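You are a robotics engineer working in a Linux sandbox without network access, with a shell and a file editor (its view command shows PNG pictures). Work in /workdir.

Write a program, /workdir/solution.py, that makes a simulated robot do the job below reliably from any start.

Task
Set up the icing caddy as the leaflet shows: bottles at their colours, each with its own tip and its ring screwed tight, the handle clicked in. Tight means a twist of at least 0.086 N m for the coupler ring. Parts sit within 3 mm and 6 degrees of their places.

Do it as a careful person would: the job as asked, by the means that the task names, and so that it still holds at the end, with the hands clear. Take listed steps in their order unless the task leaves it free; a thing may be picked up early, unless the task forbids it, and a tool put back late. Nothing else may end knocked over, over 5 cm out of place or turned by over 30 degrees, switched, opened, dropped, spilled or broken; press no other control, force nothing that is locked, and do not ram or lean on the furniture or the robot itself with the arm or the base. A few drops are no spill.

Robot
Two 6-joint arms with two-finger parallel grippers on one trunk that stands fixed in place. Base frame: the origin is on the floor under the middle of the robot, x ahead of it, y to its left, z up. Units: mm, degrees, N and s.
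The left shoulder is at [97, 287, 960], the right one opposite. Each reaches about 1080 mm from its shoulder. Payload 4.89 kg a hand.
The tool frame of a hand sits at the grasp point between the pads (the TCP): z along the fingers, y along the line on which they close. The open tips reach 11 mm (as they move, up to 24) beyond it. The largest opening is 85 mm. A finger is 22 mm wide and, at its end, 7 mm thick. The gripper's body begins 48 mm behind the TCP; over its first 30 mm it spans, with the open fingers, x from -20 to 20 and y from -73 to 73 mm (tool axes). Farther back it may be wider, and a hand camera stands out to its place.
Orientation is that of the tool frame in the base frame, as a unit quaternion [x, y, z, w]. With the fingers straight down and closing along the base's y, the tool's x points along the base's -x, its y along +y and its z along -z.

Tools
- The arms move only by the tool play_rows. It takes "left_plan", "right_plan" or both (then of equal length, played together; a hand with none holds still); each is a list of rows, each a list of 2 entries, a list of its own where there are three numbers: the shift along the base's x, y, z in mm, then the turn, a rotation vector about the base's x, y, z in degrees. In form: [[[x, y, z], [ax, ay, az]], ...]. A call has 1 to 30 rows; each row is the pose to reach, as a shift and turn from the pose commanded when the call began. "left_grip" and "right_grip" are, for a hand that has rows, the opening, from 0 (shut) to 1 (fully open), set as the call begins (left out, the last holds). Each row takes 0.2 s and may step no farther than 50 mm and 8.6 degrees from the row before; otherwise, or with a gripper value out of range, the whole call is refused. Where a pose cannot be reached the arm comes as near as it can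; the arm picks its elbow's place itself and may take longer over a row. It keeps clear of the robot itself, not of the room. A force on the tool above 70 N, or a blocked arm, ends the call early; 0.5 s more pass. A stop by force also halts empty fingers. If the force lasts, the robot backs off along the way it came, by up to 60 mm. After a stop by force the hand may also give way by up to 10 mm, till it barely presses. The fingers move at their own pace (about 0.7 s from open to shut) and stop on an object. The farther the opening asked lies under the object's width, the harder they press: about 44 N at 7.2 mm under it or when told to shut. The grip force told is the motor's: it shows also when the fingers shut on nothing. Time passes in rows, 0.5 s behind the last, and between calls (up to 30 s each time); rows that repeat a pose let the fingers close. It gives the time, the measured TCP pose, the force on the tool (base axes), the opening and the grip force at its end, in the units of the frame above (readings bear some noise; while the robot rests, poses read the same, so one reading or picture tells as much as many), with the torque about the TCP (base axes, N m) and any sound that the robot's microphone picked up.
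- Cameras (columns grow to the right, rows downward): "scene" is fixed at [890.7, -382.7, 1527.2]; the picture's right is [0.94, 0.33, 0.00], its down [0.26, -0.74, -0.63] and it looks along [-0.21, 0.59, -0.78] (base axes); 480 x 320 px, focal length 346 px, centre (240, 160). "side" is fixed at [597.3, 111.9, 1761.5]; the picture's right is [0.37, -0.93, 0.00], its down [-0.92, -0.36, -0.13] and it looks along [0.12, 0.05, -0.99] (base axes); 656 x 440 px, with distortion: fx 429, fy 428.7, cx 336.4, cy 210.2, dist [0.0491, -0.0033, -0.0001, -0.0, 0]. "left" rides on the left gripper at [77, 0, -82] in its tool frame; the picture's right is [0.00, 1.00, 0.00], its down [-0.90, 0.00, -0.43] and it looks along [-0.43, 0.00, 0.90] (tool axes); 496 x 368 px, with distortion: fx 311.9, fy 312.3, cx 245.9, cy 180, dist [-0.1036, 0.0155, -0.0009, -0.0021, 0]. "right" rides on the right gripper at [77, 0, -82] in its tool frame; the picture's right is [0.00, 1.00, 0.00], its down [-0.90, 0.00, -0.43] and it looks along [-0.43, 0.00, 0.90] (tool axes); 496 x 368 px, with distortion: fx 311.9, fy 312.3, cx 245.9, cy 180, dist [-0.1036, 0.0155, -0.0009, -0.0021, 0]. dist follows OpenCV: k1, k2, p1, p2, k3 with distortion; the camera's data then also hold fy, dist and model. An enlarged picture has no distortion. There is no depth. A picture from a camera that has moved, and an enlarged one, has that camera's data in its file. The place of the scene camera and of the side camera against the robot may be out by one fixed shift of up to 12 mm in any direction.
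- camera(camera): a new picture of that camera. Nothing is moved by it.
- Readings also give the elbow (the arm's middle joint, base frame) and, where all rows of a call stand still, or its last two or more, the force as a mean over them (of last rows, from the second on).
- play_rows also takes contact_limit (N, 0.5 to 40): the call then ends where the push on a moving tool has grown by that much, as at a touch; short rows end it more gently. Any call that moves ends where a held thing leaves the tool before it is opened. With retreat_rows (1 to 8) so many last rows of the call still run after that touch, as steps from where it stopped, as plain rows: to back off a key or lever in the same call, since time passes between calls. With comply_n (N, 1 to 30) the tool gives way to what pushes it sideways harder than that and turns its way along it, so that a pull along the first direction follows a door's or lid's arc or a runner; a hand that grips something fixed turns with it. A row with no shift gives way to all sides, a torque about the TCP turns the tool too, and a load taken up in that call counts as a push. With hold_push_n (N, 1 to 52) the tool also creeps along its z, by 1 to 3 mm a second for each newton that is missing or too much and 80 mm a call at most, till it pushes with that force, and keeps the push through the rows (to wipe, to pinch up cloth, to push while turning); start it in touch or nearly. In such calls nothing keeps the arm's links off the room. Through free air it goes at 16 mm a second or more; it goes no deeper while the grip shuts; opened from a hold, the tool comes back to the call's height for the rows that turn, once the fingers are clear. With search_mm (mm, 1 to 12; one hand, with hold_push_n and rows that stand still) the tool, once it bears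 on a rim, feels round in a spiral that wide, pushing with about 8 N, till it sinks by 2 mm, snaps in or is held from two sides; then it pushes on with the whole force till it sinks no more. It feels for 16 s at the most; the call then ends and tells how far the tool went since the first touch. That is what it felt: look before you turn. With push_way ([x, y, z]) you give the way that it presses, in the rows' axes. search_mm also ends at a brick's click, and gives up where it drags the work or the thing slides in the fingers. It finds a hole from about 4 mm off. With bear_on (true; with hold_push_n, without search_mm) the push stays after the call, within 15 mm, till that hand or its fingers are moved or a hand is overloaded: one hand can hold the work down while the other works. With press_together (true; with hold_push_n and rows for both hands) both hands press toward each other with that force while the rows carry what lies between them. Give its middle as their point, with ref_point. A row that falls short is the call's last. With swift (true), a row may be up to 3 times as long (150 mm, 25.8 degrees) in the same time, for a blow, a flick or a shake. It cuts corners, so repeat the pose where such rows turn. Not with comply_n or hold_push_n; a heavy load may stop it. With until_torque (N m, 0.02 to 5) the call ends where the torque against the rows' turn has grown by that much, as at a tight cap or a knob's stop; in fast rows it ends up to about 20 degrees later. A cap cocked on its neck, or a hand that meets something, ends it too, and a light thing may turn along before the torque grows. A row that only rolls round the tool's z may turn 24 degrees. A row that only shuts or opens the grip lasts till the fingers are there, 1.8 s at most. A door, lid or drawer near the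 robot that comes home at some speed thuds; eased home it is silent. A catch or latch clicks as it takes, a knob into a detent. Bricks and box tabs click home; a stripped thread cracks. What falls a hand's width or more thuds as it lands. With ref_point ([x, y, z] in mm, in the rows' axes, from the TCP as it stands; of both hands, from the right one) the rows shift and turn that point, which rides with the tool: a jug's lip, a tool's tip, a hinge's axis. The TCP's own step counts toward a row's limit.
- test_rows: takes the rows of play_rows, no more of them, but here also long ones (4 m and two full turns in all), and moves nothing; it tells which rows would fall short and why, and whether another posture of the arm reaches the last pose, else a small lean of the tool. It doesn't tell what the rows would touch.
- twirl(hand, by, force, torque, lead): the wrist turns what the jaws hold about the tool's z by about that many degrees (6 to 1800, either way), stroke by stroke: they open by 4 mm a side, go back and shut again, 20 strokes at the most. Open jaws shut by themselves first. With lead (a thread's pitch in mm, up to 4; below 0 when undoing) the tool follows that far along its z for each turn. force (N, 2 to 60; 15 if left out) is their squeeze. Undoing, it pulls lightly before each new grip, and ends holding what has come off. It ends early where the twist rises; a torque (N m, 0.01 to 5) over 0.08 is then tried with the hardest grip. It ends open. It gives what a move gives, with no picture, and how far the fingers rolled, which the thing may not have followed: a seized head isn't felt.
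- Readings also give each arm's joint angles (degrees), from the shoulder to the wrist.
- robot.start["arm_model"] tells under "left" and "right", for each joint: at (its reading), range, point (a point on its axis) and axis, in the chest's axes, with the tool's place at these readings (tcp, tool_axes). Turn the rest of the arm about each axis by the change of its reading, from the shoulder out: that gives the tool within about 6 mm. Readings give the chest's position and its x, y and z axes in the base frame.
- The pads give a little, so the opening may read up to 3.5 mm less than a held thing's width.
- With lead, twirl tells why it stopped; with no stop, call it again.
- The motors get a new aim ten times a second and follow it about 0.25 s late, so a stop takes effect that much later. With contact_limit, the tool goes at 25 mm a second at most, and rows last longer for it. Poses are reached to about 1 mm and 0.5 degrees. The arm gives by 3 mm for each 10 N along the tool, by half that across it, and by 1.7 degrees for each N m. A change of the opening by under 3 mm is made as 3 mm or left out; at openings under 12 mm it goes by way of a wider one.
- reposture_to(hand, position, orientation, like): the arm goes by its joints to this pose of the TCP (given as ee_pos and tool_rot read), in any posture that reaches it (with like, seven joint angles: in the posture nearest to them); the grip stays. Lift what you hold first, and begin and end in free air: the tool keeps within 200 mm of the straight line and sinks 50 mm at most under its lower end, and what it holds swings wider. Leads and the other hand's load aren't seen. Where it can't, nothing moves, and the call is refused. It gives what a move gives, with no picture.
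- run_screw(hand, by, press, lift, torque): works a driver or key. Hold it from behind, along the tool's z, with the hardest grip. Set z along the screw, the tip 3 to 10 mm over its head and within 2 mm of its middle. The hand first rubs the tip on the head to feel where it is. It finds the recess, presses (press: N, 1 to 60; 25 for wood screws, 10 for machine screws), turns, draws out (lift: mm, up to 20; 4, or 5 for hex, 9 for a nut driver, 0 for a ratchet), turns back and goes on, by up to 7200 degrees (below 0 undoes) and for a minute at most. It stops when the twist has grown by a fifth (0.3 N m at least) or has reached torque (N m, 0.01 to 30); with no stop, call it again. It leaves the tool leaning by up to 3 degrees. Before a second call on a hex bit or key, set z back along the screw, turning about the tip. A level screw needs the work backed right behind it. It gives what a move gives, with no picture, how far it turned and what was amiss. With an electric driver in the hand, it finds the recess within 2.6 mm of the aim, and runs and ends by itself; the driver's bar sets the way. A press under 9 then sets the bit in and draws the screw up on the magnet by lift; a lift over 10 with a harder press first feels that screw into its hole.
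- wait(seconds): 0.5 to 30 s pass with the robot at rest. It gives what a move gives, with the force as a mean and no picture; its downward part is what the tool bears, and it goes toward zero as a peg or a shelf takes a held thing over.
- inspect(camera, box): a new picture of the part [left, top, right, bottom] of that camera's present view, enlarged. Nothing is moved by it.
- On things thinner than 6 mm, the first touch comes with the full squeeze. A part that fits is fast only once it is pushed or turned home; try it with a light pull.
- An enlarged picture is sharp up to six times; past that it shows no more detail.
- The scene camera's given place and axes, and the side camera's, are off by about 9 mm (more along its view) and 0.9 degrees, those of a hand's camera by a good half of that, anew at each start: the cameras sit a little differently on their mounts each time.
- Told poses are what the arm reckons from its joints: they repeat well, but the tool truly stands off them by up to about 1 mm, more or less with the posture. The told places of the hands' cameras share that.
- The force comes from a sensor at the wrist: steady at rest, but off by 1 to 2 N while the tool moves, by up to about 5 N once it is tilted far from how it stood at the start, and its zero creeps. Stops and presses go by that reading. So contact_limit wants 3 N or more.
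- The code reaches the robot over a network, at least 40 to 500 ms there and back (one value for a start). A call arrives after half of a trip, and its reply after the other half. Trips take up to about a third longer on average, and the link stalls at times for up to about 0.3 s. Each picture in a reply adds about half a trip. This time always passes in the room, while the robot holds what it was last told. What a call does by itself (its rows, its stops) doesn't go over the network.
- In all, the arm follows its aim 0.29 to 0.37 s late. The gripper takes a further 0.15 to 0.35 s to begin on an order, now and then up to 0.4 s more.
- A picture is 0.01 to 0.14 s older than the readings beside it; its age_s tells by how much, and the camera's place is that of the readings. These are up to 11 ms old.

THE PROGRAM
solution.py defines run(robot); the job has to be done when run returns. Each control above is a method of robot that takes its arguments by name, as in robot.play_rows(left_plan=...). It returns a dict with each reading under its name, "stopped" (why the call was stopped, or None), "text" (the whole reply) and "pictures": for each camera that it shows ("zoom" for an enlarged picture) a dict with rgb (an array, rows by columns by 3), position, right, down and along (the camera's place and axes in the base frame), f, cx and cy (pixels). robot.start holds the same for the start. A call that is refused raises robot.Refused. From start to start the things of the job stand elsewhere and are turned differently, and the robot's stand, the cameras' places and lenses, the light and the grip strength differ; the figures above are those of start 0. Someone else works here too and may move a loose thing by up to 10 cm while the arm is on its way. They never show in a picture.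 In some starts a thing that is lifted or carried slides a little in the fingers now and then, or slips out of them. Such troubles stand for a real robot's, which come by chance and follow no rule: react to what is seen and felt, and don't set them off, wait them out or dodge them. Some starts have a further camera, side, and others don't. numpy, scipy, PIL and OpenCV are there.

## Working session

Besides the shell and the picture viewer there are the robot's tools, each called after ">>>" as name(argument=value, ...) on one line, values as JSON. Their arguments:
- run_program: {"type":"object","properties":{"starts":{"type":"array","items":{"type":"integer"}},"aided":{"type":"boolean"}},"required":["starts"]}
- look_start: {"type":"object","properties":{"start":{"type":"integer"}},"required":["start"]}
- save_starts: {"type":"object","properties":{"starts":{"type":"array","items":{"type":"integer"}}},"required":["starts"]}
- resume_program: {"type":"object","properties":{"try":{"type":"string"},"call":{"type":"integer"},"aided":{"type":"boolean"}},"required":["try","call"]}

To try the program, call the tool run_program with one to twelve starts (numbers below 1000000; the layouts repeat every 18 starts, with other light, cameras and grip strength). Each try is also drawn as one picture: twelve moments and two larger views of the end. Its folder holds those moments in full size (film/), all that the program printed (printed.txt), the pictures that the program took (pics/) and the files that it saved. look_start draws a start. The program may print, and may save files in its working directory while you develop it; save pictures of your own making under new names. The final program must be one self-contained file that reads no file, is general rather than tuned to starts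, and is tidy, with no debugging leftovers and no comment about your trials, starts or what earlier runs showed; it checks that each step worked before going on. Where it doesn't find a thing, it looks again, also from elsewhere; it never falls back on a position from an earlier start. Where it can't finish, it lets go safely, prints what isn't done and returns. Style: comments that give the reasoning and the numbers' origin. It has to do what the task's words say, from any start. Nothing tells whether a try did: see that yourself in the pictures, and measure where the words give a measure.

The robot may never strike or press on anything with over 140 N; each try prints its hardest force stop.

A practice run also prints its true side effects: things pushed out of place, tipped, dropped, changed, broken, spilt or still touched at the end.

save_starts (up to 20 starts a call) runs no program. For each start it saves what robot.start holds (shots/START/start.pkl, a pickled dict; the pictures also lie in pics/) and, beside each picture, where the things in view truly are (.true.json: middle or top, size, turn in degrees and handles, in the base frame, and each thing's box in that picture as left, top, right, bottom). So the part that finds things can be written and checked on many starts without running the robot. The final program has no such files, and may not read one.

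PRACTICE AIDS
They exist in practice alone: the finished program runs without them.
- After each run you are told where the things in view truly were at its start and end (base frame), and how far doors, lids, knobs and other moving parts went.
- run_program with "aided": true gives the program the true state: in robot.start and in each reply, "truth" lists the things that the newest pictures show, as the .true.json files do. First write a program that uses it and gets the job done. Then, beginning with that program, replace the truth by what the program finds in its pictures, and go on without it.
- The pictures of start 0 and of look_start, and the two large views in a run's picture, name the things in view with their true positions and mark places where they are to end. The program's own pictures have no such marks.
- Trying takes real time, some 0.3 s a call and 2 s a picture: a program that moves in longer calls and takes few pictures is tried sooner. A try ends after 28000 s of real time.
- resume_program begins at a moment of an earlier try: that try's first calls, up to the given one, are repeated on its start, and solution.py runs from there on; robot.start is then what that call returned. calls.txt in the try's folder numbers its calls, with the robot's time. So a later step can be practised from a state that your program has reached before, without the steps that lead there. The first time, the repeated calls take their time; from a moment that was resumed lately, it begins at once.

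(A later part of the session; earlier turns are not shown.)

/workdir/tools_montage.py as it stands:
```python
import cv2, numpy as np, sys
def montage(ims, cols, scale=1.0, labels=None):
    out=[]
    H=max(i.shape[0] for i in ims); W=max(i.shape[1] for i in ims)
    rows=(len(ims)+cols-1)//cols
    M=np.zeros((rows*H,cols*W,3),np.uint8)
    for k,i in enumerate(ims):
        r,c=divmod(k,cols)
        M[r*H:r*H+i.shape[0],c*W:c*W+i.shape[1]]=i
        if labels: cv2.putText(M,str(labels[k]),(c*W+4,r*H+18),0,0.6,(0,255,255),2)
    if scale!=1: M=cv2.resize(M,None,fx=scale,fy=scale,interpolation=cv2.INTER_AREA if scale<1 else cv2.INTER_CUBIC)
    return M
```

View /workdir/v/scene0.png

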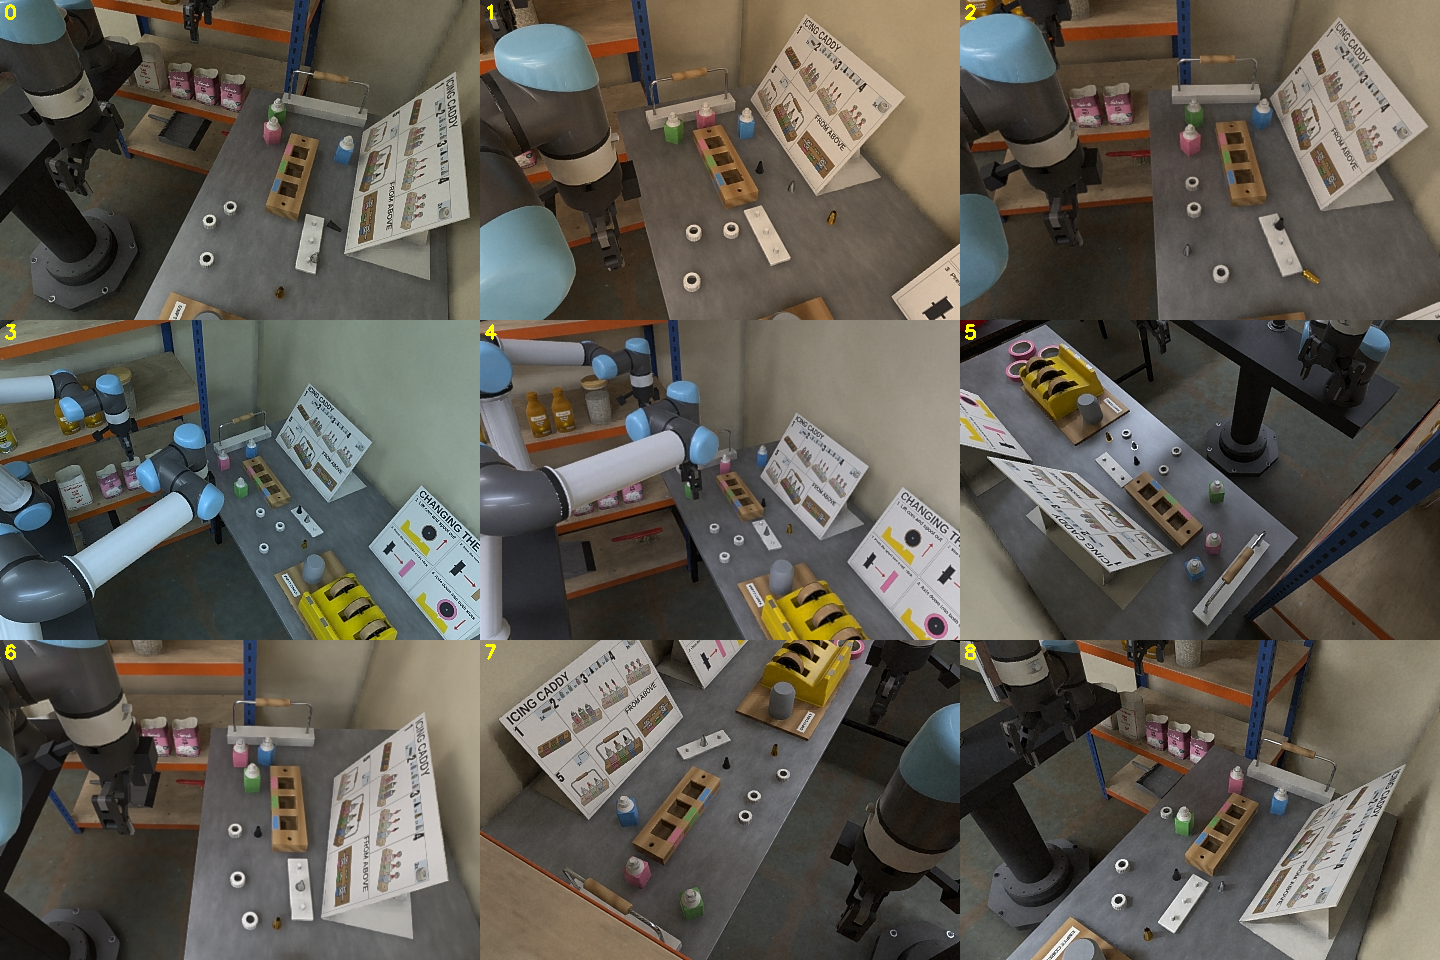

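View /workdir/v/scene9.png

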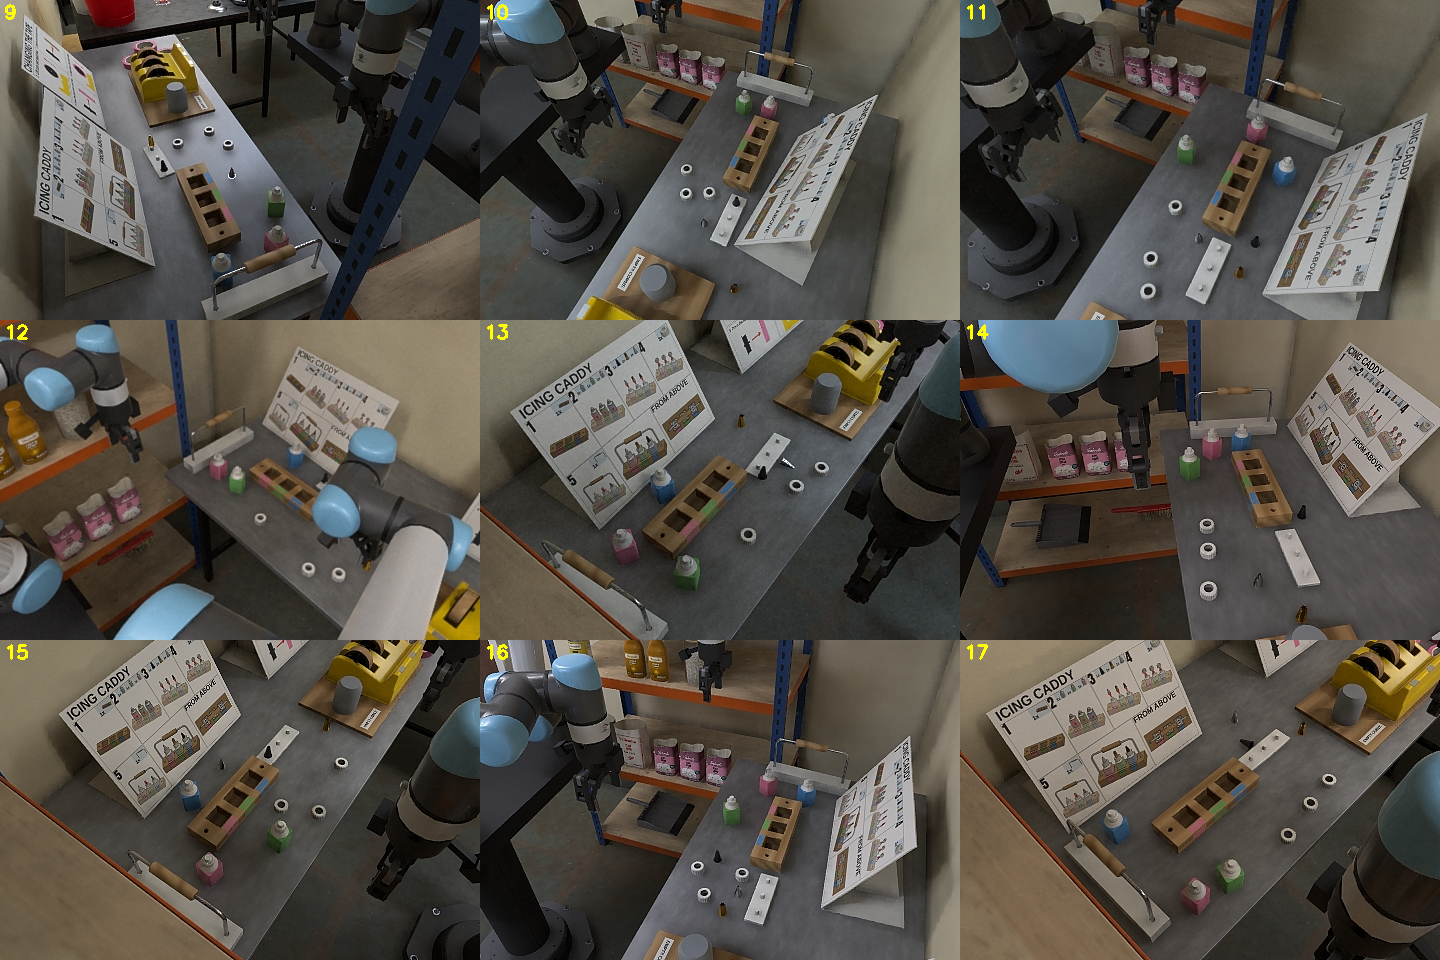

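```bash
cd /workdir; cat > lib0.py <<'E'
import numpy as np, cv2, pickle
from scipy.spatial.transform import Rotation as Rot
DOWN=Rot.from_quat([0,1,0,0])
class Arm:
    def __init__(s,robot,hand):
        s.r=robot; s.h=hand; st=robot.start
        s.p=np.array(st[hand+'_ee_pos'],float); s.R=Rot.from_quat(st[hand+'_tool_rot']); s.last=st
    def go(s,p,R=None,grip=None,step=45,ang=8,hold=0,**kw):
        R=R or s.R; p=np.array(p,float)
        while True:
            d=p-s.p; rv=(R*s.R.inv()).as_rotvec(degrees=True)
            n=max(1,int(np.ceil(max(np.linalg.norm(d)/step,np.linalg.norm(rv)/ang))))
            m=min(n,30-hold)
            rows=[[list(d*k/n),list(rv*k/n)] for k in range(1,m+1)]
            rows+= [rows[-1]]*hold
            a={s.h+'_plan':rows}
            if grip is not None: a[s.h+'_grip']=grip
            o=s.r.play_rows(**a,**kw); s.last=o
            if o['stopped']:
                print('STOP',o['text']); s.p=np.array(o[s.h+'_ee_pos']); s.R=Rot.from_quat(o[s.h+'_tool_rot']); return o
            s.p=s.p+d*m/n; s.R=Rot.from_rotvec(rv*m/n,degrees=True)*s.R
            if m==n: return o
def tool(yaw=0,pitch=0):
    return Rot.from_euler('z',yaw,degrees=True)*Rot.from_euler('y',-pitch,degrees=True)*DOWN
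E
cat lib0.py > solution.py; cat >> solution.py <<'E'
def run(robot):
    L=Arm(robot,'left'); R=Arm(robot,'right')
    o=robot.inspect(camera='side',box=[270,0,500,130]); print(o['text']); print(o['pictures']['zoom']['rgb'].shape,{k:v for k,v in o['pictures']['zoom'].items() if k!='rgb'})
    o=L.go([780,280,1050],tool(0,10)); print(o['text']); print(o.keys(), o.get('pictures',{}).keys())
    o=robot.camera(camera='left'); print(o['text'])
    o=L.go([880,220,1000],tool(0,30)); print(o['text'])
    o=robot.camera(camera='left')
    for b in ([0,0,248,184],[248,0,496,184],[0,184,248,368],[248,184,496,368],[124,92,372,276]):
        o=robot.inspect(camera='left',box=b); print(o['text'])
    o=L.go([850,220,950],tool(0,-20)); print(o['text'])
    o=robot.camera(camera='left')
E
```

```text
(no output)
```

>>> run_program(starts=[0], aided=true)

```text
start 0: the program ran to its end; ended at 7 s after 12 calls; force stops 0; side effects: none; picture: runs/002_start0/film.png
truly, at the start (base frame, mm): pink icing bottle middle [739.0, 322.0, 785.0], turned -54.0 degrees; silver icing tip middle [941.0, -16.0, 767.0], turned -35.0 degrees; green icing bottle middle [731.0, 402.0, 785.0], turned -45.0 degrees; gold icing tip middle [884.0, -117.0, 757.0], turned 41.0 degrees; blue icing bottle middle [954.0, 318.0, 785.0], turned -95.0 degrees; black icing tip middle [971.0, 83.0, 747.0], turned -106.0 degrees; coupler ring middle [672.0, -6.0, 748.0], turned -88.0 degrees; coupler ring middle [707.0, 48.0, 748.0], turned -90.0 degrees; coupler ring middle [704.0, -101.0, 748.0], turned 177.0 degrees; caddy handle middle [863.0, 487.0, 819.0], turned 1.0 degrees; glass storage jar middle [419.0, 661.0, 1030.0], turned 9.0 degrees; golden syrup bottle middle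 [278.0, 633.0, 1031.0], turned -1.0 degrees; tape spool middle [808.0, -372.0, 825.0], turned 155.0 degrees; empty core middle [808.0, -372.0, 824.0], turned 108.0 degrees
truly, at the end (base frame, mm): pink icing bottle middle [739.0, 322.0, 785.0], turned -54.0 degrees; silver icing tip middle [941.0, -16.0, 767.0], turned -35.0 degrees; green icing bottle middle [731.0, 402.0, 785.0], turned -45.0 degrees; gold icing tip middle [884.0, -117.0, 757.0], turned 41.0 degrees; blue icing bottle middle [954.0, 318.0, 785.0], turned -95.0 degrees; black icing tip middle [971.0, 83.0, 747.0], turned -106.0 degrees; coupler ring middle [672.0, -6.0, 748.0], turned -88.0 degrees; coupler ring middle [707.0, 48.0, 748.0], turned -90.0 degrees; coupler ring middle [704.0, -101.0, 748.0], turned 177.0 degrees; caddy handle middle [863.0, 487.0, 819.0], turned 1.0 degrees; icing caddy middle [836.0, 200.0, 760.0], turned -90.0 degrees; leaflet middle [1098.0, 232.0, 873.0], turned -89.0 degrees; nozzle stand middle [923.0, 23.0, 751.0], turned -87.0 degrees; handle rest middle [863.0, 487.0, 757.0], turned -89.0 degrees; tape spool middle [808.0, -372.0, 825.0], turned 155.0 degrees; empty core middle [808.0, -372.0, 824.0], turned 108.0 degrees
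sition: [0.1, -0.1, 960.0]
chest axes: [[1.0, -0.0001, -0.0001], [0.0001, 1.0, 0.0], [0.0001, 0.0, 1.0]]
dict_keys(['stopped', 'text', 'time_s', 'left_ee_pos', 'left_tool_rot', 'left_wrist_force', 'left_wrist_torque', 'left_grip_width', 'left_grasp_force', 'left_joint angles', 'left_elbow', 'right_ee_pos', 'right_tool_rot', 'right_wrist_force', 'right_wrist_torque', 'right_grip_width', 'right_grasp_force', 'right_joint angles', 'right_elbow', "left joints allow a turn about the tool's z of", 'chest position', 'chest axes', 'truth', 'pictures']) dict_keys([])
taken
time_s: 3.6
left_ee_pos: [880.1, 220.3, 1000.3]
left_tool_rot: [-0.001, 0.966, 0.001, 0.258]
left_wrist_force: [1.2, -0.9, -1.3]
left_wrist_torque: [0.07, 0.03, 0.07]
left_grip_width: 85.2
left_grasp_force: 0.0
left_joint angles: [5.4, 37.8, 0.0, 72.4, 140.0, 92.8, 4.8]
left_elbow: [318.9, 389.1, 1295.9]
right_ee_pos: [546.6, -125.6, 1061.0]
right_tool_rot: [0.0, 1.0, 0.0, 0.001]
right_wrist_force: [0.0, -0.1, 0.4]
right_wrist_torque: [0.0, -0.01, -0.01]
right_grip_width: 85.2
right_grasp_force: 0.0
right_joint angles: [17.6, 9.2, 0.0, 92.0, 101.4, 90.0, 17.6]
right_elbow: [123.0, -393.0, 1380.1]
left joints allow a turn about the tool's z of: [180.0, -170.0]
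chest position: [0.0, -0.1, 960.0]
chest axes: [[1.0, -0.0001, 0.0], [0.0001, 1.0, 0.0001], [0.0, -0.0001, 1.0]]
1.82 times; it has an f, cx and cy of its own
1.78 times; it has an f, cx and cy of its own
1.80 times; it has an f, cx and cy of its own
1.77 times; it has an f, cx and cy of its own
1.95 times; it has an f, cx and cy of its own
time_s: 6.7
left_ee_pos: [850.6, 220.3, 952.5]
left_tool_rot: [-0.002, 0.99, 0.0, -0.143]
left_wrist_force: [-1.0, -0.5, 0.6]
left_wrist_torque: [0.08, -0.15, -0.01]
left_grip_width: 85.2
left_grasp_force: 0.0
left_joint angles: [4.3, 70.0, 0.0, 4.0, 57.6, 88.7, 4.3]
left_elbow: [458.0, 382.9, 1105.2]
left hand out of reach, approached as far as the arm can: row 7 (row 7: joint 3 at its end (1 is at the shoulder); short by 3.0 mm and 3.0 degrees)
right_ee_pos: [546.7, -125.3, 1061.0]
right_tool_rot: [0.0, 1.0, 0.0, 0.001]
right_wrist_force: [-0.1, 0.0, 0.4]
right_wrist_torque: [0.01, -0.04, 0.01]
right_grip_width: 85.2
right_grasp_force: 0.1
right_joint angles: [17.6, 9.2, 0.0, 92.0, 101.3, 90.0, 17.6]
right_elbow: [122.9, -393.0, 1379.0]
left joints allow a turn about the tool's z of: [180.0, -170.0]
chest position: [0.0, 0.1, 960.0]
chest axes: [[1.0, 0.0, 0.0], [0.0, 1.0, -0.0001], [0.0, 0.0001, 1.0]]
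```

```bash
cd /workdir; ls -R runs/002_start0; cat runs/002_start0/calls.txt; head -c 1500 runs/002_start0/printed.txt
```

```text
runs/002_start0:
calls.txt
film
film.png
pics
printed.txt
solution.py

runs/002_start0/film:
00_0s.png
01_0s.png
02_0s.png
03_7s.png
04_7s.png
05_7s.png
06_7s.png
07_7s.png
08_7s.png
09_7s.png
10_7s.png
11_7s.png

runs/002_start0/pics:
000_left.json
000_left.png
000_right.json
000_right.png
000_scene.json
000_scene.png
000_side.json
000_side.png
001_zoom.json
001_zoom.png
003_left.json
003_left.png
005_left.json
005_left.png
006_zoom.json
006_zoom.png
007_zoom.json
007_zoom.png
008_zoom.json
008_zoom.png
009_zoom.json
009_zoom.png
010_zoom.json
010_zoom.png
013_left.json
013_left.png
1 0.1 s inspect
2 2.2 s play_rows
3 2.3 s camera
4 3.6 s play_rows
5 3.7 s camera
6 3.8 s inspect
7 3.9 s inspect
8 4.0 s inspect
9 4.1 s inspect
10 4.2 s inspect
11 6.7 s play_rows
12 6.7 s camera
2.87 times; it has an f, cx and cy of its own
(444, 656, 3) {'position': array([ 597.3,  111.9, 1761.5]), 'right': array([ 0.3675, -0.93  ,  0.    ]), 'down': array([-0.922 , -0.3644, -0.1309]), 'along': array([ 0.1218,  0.0481, -0.9914]), 'f': 1232.5, 'cx': 190.0, 'cy': 634.6, 'age_s': 0.033}
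time_s: 2.2
left_ee_pos: [780.3, 279.4, 1049.7]
left_tool_rot: [-0.001, 0.996, 0.003, 0.085]
left_wrist_force: [0.0, -0.1, -0.7]
left_wrist_torque: [-0.01, -0.03, -0.01]
left_grip_width: 85.2
left_grasp_force: 0.1
left_joint angles: [0.7, 27.5, 0.0, 72.2, 109.3, 90.5, 0.7]
left_elbow: [256.1, 410.9, 1337.1]
right_ee_pos: [546.6, -125.4, 1061.0]
right_tool_rot: [0.0, 1.0, 0.0, 0.001]
right_wrist_force: [0.0, 0.2, 0.2]
right_wrist_torque: [-0.03, 0.01, -0.01]
right_grip_width: 85.2
right_grasp_force: 0.0
right_joint angles: [17.6, 9.2, 0.0, 92.0, 101.4, 90.0, 17.6]
right_elbow: [123.1, -393.0, 1378.9]
left joints allow a turn about the tool's z of: [170.0, -170.0]
chest position: [0.1, -0.1, 960.0]
chest axes: [[1.0, -0.0001, -0.0001], [0.0001, 1.0, 0.0], [0.0001, 0.0, 1.0]]
dict_keys(['stopped', 'text', 'time_s', 'left_ee_pos', 'left_tool_rot', 'left_wrist_force', 'left_wrist_torque', 'left_grip_width', 'left_grasp_force', 'left_joint angles', 'left_elbow', 'right_ee_pos', 'right_tool_rot', 'right_wrist_force', 'right_wrist_torque', 'right_grip_width', 'right_grasp_force', 'right_joint angles', 'right_elbow', "left joints allow a turn about the tool's z of", 'chest position', 'chest axes
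```

View /workdir/runs/002_start0/pics/005_left.png

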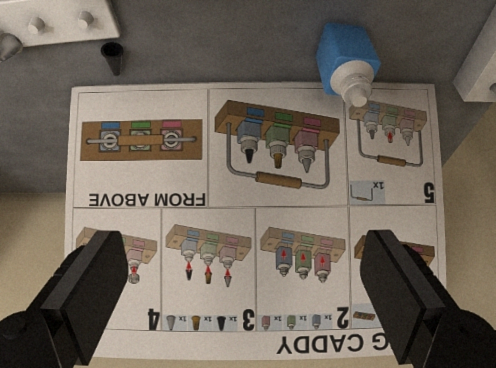

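View /workdir/runs/002_start0/pics/003_left.png

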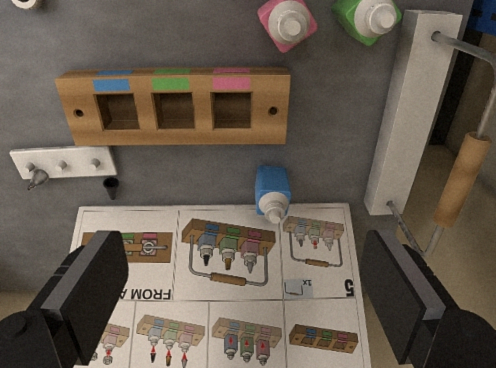

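View /workdir/runs/002_start0/pics/001_zoom.png

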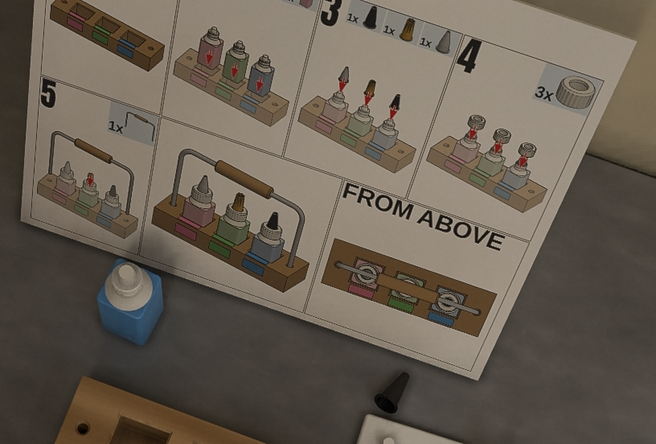

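View /workdir/runs/002_start0/pics/013_left.png

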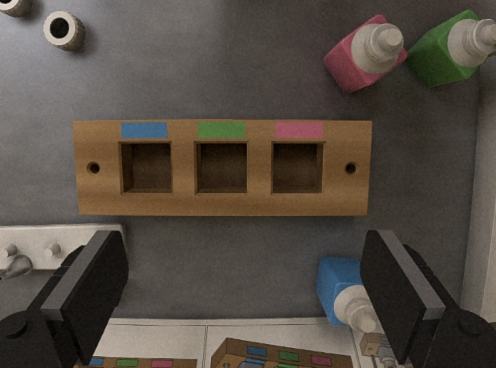

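```bash
cd /workdir; python3 -c "
from tools_montage import *
for a in (0,9):
    ims=[cv2.imread(f'shots/{s}/pics/000_side.png') for s in range(a,a+9)]
    print([i.shape for i in ims])
    cv2.imwrite(f'v/side{a}.png',montage(ims,3,0.85,list(range(a,a+9))))
"
python3 -c "
import json,pickle
for s in range(18):
    d=pickle.load(open(f'shots/{s}/start.pkl','rb'))
    T={}
    for c in d['pictures']:
        for t in json.load(open(f'shots/{s}/pics/000_{c}.true.json'))['things']:
            T[t['name']]=t
    print(s,d['pictures']['side']['position'],d['pictures']['side']['along'],[(k,T[k]['centre'],T[k]['size'],T[k]['yaw'],T[k]['tilt']) for k in T if not any(x in k for x in ('icing b','icing t','coupler','caddy handle'))])
"
```

```text
[(440, 656, 3), (440, 656, 3), (440, 656, 3), (440, 656, 3), (440, 656, 3), (440, 656, 3), (440, 656, 3), (440, 656, 3), (440, 656, 3)]
[(440, 656, 3), (440, 656, 3), (440, 656, 3), (440, 656, 3), (440, 656, 3), (440, 656, 3), (440, 656, 3), (440, 656, 3), (440, 656, 3)]
0 [ 597.3  111.9 1761.5] [ 0.1218  0.0481 -0.9914] [('glass storage jar', [419.0, 661.0, 1030.0], [100.0, 100.0, 164.0], 9.0, 0), ('golden syrup bottle', [278.0, 633.0, 1031.0], [72.0, 46.0, 166.0], -1.0, 0), ('tape spool', [808.0, -372.0, 825.0], [80.0, 80.0, 43.0], 155.0, 90), ('empty core', [808.0, -372.0, 824.0], [83.0, 83.0, 24.0], 108.0, 90)]
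1 [ 563.   366.4 1704.2] [ 0.2082 -0.1741 -0.9625] [('glass storage jar', [419.0, 661.0, 1030.0], [100.0, 100.0, 164.0], 9.0, 0), ('golden syrup bottle', [278.0, 633.0, 1031.0], [72.0, 46.0, 166.0], -1.0, 0), ('nozzle stand', [856.0, -25.0, 751.0], [150.0, 48.0, 22.0], -90.0, 0), ('tape spool', [808.0, -372.0, 825.0], [80.0, 80.0, 43.0], 155.0, 90), ('empty core', [808.0, -372.0, 824.0], [83.0, 83.0, 24.0], 108.0, 90), ('wide tape dispenser', [776.0, -389.0, 797.0], [387.0, 236.0, 113.0], -90.0, 0)]
2 [ 614.4  376.6 1747.4] [ 0.2018 -0.0409 -0.9786] [('glass storage jar', [469.0, 761.0, 1030.0], [100.0, 100.0, 164.0], 9.0, 0), ('golden syrup bottle', [328.0, 733.0, 1031.0], [72.0, 46.0, 166.0], -1.0, 0)]
3 [ 567.8  -88.2 1733.4] [ 0.2677  0.3203 -0.9087] [('golden syrup bottle', [378.0, 633.0, 1031.0], [72.0, 46.0, 166.0], -1.0, 0), ('glass storage jar', [519.0, 661.0, 1030.0], [100.0, 100.0, 164.0], 9.0, 0), ('lid', [519.0, 661.0, 1115.0], [100.0, 100.0, 25.0], 9.0, 0)]Traceback (most recent call last):
  File "<string>", line 9, in <module>
    print(s,d['pictures']['side']['position'],d['pictures']['side']['along'],[(k,T[k]['centre'],T[k]['size'],T[k]['yaw'],T[k]['tilt']) for k in T if not any(x in k for x in ('icing b','icing t','coupler','caddy handle'))])
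                                                                                                ~~~~^^^^^^^^
KeyError: 'size'
```

View /workdir/v/side0.png

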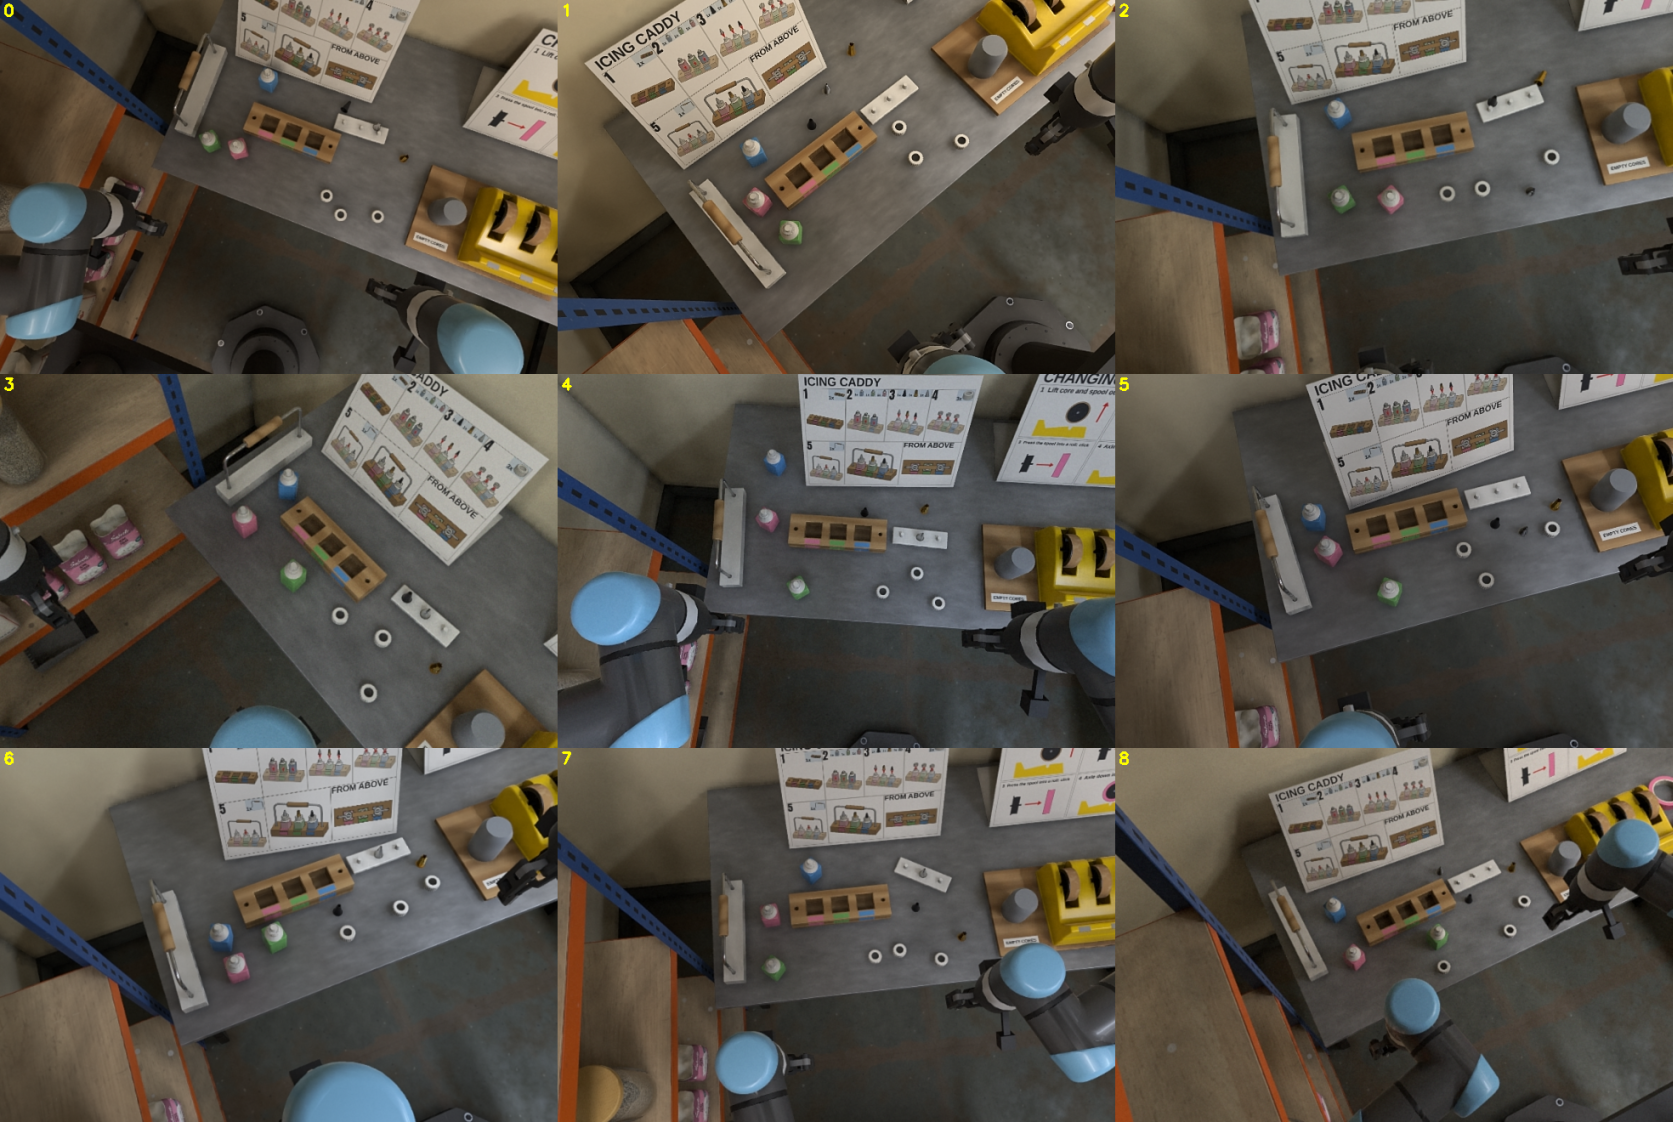

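```bash
cd /workdir; python3 -c "
import pickle,numpy as np
from scipy.spatial.transform import Rotation as Rot
np.set_printoptions(precision=3,suppress=True,linewidth=200)
for s in range(0,18,3):
    d=pickle.load(open(f'shots/{s}/start.pkl','rb'))
    for h in ('left','right'):
        c=d['pictures'][h]; R=Rot.from_quat(d[h+'_tool_rot']).as_matrix()
        print(s,h,R.T@(c['position']-d[h+'_ee_pos']),R.T@c['along'],R.T@c['right'],c['f'],c['fy'],c['cx'],c['cy'],c['dist'],d[h+'_tool_rot'])
"
cat >> lib0.py <<'E'
MOUNT_P=np.array([77.,0,-82]); _a=np.radians(25.5)
MOUNT_R=np.array([[0,1,0],[-np.cos(_a),0,-np.sin(_a)],[-np.sin(_a),0,np.cos(_a)]]).T
def zoom(robot,arm,P,rad):
    c=robot.start['pictures'][arm.h]; R=arm.R.as_matrix()
    q=(R@MOUNT_R).T@(np.array(P,float)-arm.p-R@MOUNT_P)
    x,y=q[:2]/q[2]; r2=x*x+y*y; k=1+c['dist'][0]*r2+c['dist'][1]*r2*r2
    u,v=c['cx']+c['f']*x*k,c['cy']+c['f']*y*k; h=rad*c['f']/q[2]; w=h*496/368
    box=[max(0,u-w),max(0,v-h),min(496,u+w),min(368,v+h)]
    return robot.inspect(camera=arm.h,box=[int(b) for b in box])
def view(arm,P,dist,yaw=0,pitch=0,up=8):
    R=tool(yaw,pitch); M=R.as_matrix(); C=M@MOUNT_R
    d=C@np.array([0,-np.sin(np.radians(up)),np.cos(np.radians(up))])
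    return np.array(P,float)-d*dist-M@MOUNT_P,R
E
cat lib0.py > solution.py; cat >> solution.py <<'E'
def run(robot):
    L=Arm(robot,'left'); R=Arm(robot,'right')
    def shot(a,P,dist,yaw,pitch,rads,up=8):
        p,r=view(a,P,dist,yaw,pitch,up); print(p); o=a.go(p,r,hold=2)
        if 'out of reach' in o['text']: print('OOR')
        for Q,rad in rads: zoom(robot,a,Q,rad)
    L.go([520,322,900],tool(0,55))
    shot(L,[739,322,800],230,0,65,[([739,322,785],60),([739,322,818],25)],0)
    L.go([550,322,950],tool(0,30))
    shot(L,[739,322,800],230,0,-10,[([739,322,800],45)])
    shot(L,[707,48,750],190,0,-10,[([707,48,750],25)])
    shot(L,[707,48,750],190,0,30,[([707,48,750],25)])
    L.go([600,200,950],tool(0,30))
    shot(L,[836,200,780],260,0,0,[([836,200,780],100),([836,140,780],40),([836,90,780],25)])
    L.go([700,300,1000],tool(0,30))
    L.go([800,300,1000],tool(90,0))
    shot(L,[863,487,820],300,90,30,[([863,487,820],110),([755,487,770],40),([863,487,885],50)])
    L.go([700,300,1050],tool(0,0))
    R.go([650,-117,950],tool(0,40))
    shot(R,[884,-117,757],190,0,35,[([884,-117,757],25)])
    shot(R,[941,-16,765],190,0,35,[([941,-16,765],25),([923,23,751],70)])
    shot(R,[971,83,750],190,0,35,[([971,83,747],25)])
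E
```

```text
0 left [ 77.5  -0.5 -81.4] [-0.431 -0.     0.903] [-0.001  1.     0.   ] 311.9 312.3 245.9 180.0 [-0.104  0.015 -0.001 -0.002  0.   ] [0.0, 1.0, 0.0, 0.0]
0 right [ 75.637   0.3   -81.551] [-0.43  -0.     0.903] [-0.001  1.    -0.   ] 311.9 312.3 245.9 180.0 [-0.104  0.015 -0.001 -0.002  0.   ] [0.0, 1.0, 0.0, 0.001]
3 left [ 76.137   0.4   -81.452] [-0.428  0.001  0.904] [-0.     1.    -0.001] 311.9 312.3 245.9 180.0 [-0.104  0.015 -0.001 -0.002  0.   ] [0.0, 1.0, 0.0, 0.001]
3 right [ 78.3    -0.137 -81.5  ] [-0.429 -0.     0.903] [-0.  1.  0.] 311.9 312.3 245.9 180.0 [-0.104  0.015 -0.001 -0.002  0.   ] [0.0, 1.0, 0.001, 0.0]
6 left [ 77.501  -0.245 -81.7  ] [-0.429  0.001  0.903] [-0.001  1.    -0.001] 311.9 312.3 245.9 180.0 [-0.104  0.015 -0.001 -0.002  0.   ] [-0.001, 1.0, 0.0, 0.0]
6 right [ 76.1     0.363 -81.399] [-0.43  -0.     0.903] [-0.001  1.     0.   ] 311.9 312.3 245.9 180.0 [-0.104  0.015 -0.001 -0.002  0.   ] [0.0, 1.0, 0.001, 0.0]
9 left [ 76.299   0.416 -81.799] [-0.43   0.001  0.903] [-0.     1.    -0.001] 311.9 312.3 245.9 180.0 [-0.104  0.015 -0.001 -0.002  0.   ] [-0.001, 1.0, 0.001, 0.0]
9 right [ 78.062  -0.293 -81.445] [-0.431  0.002  0.903] [ 0.002  1.    -0.002] 311.9 312.3 245.9 180.0 [-0.104  0.015 -0.001 -0.002  0.   ] [0.001, 1.0, 0.001, -0.001]
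12 left [ 77.1   1.2 -81.6] [-0.431 -0.     0.902] [0.001 1.    0.001] 311.9 312.3 245.9 180.0 [-0.104  0.015 -0.001 -0.002  0.   ] [0.0, 1.0, 0.0, 0.0]
12 right [ 76.702  -1.047 -81.6  ] [-0.43  -0.001  0.903] [0.    1.    0.001] 311.9 312.3 245.9 180.0 [-0.104  0.015 -0.001 -0.002  0.   ] [-0.001, 1.0, 0.0, 0.0]
15 left [ 76.5   1.  -81.6] [-0.43   0.     0.903] [-0.001  1.    -0.001] 311.9 312.3 245.9 180.0 [-0.104  0.015 -0.001 -0.002  0.   ] [0.0, 1.0, 0.0, 0.0]
15 right [ 77.48   -0.828 -81.113] [-0.43  -0.     0.903] [-0.  1. -0.] 311.9 312.3 245.9 180.0 [-0.104  0.015 -0.001 -0.002  0.   ] [-0.002, 1.0, 0.001, 0.002]
```

>>> run_program(starts=[0], aided=true)

```text
start 0: the program ran to its end; ended at 36 s after 31 calls; force stops 0; side effects: none; picture: runs/003_start0/film.png
truly, at the start (base frame, mm): pink icing bottle middle [739.0, 322.0, 785.0], turned -54.0 degrees; silver icing tip middle [941.0, -16.0, 767.0], turned -35.0 degrees; green icing bottle middle [731.0, 402.0, 785.0], turned -45.0 degrees; gold icing tip middle [884.0, -117.0, 757.0], turned 41.0 degrees; blue icing bottle middle [954.0, 318.0, 785.0], turned -95.0 degrees; black icing tip middle [971.0, 83.0, 747.0], turned -106.0 degrees; coupler ring middle [672.0, -6.0, 748.0], turned -88.0 degrees; coupler ring middle [707.0, 48.0, 748.0], turned -90.0 degrees; coupler ring middle [704.0, -101.0, 748.0], turned 177.0 degrees; caddy handle middle [863.0, 487.0, 819.0], turned 1.0 degrees; glass storage jar middle [419.0, 661.0, 1030.0], turned 9.0 degrees; golden syrup bottle middle [278.0, 633.0, 1031.0], turned -1.0 degrees; tape spool middle [808.0, -372.0, 825.0], turned 155.0 degrees; empty core middle [808.0, -372.0, 824.0], turned 108.0 degrees
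truly, at the end (base frame, mm): pink icing bottle middle [739.0, 322.0, 785.0], turned -54.0 degrees; silver icing tip middle [941.0, -16.0, 767.0], turned -35.0 degrees; green icing bottle middle [731.0, 402.0, 785.0], turned -45.0 degrees; gold icing tip middle [884.0, -117.0, 757.0], turned 41.0 degrees; blue icing bottle middle [954.0, 318.0, 785.0], turned -95.0 degrees; black icing tip middle [971.0, 83.0, 747.0], turned -106.0 degrees; coupler ring middle [672.0, -6.0, 748.0], turned -88.0 degrees; coupler ring middle [707.0, 48.0, 748.0], turned -90.0 degrees; coupler ring middle [704.0, -101.0, 748.0], turned 177.0 degrees; caddy handle middle [863.0, 487.0, 819.0], turned 1.0 degrees; nozzle stand middle [923.0, 23.0, 751.0], turned -87.0 degrees; icing caddy middle [836.0, 200.0, 760.0], turned -90.0 degrees; leaflet middle [1098.0, 232.0, 873.0], turned -89.0 degrees; handle rest middle [863.0, 487.0, 757.0], turned -89.0 degrees
[615.86760239 322.         833.12389897]
[770.5700222  322.         933.90717269]
[743.79106989  48.         844.24937823]
[674.6012621   48.         845.84805634]
[834.81649213 200.         945.96640719]
[863.         373.50075505 990.16297917]
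[ 843.37084054 -117.          849.65958948]
[900.37084054 -16.         857.65958948]
[930.37084054  83.         842.65958948]
```

```bash
cd /workdir; ls runs/003_start0/pics | grep zoom.png; python3 -c "
from tools_montage import *
import glob
f=sorted(glob.glob('runs/003_start0/pics/*zoom.png'))
ims=[cv2.imread(x) for x in f]
print([i.shape for i in ims])
cv2.imwrite('v/a.png',montage(ims[:9],3,1,[x[-12:-9] for x in f[:9]]))
cv2.imwrite('v/b.png',montage(ims[9:],3,1,[x[-12:-9] for x in f[9:]]))
"
```

```text
003_zoom.png
004_zoom.png
008_zoom.png
011_zoom.png
013_zoom.png
017_zoom.png
018_zoom.png
019_zoom.png
024_zoom.png
025_zoom.png
026_zoom.png
031_zoom.png
034_zoom.png
035_zoom.png
037_zoom.png
[(369, 496, 3), (369, 496, 3), (369, 496, 3), (369, 496, 3), (369, 496, 3), (369, 496, 3), (369, 496, 3), (369, 496, 3), (369, 496, 3), (369, 496, 3), (369, 496, 3), (369, 496, 3), (369, 496, 3), (369, 496, 3), (369, 496, 3)]
```

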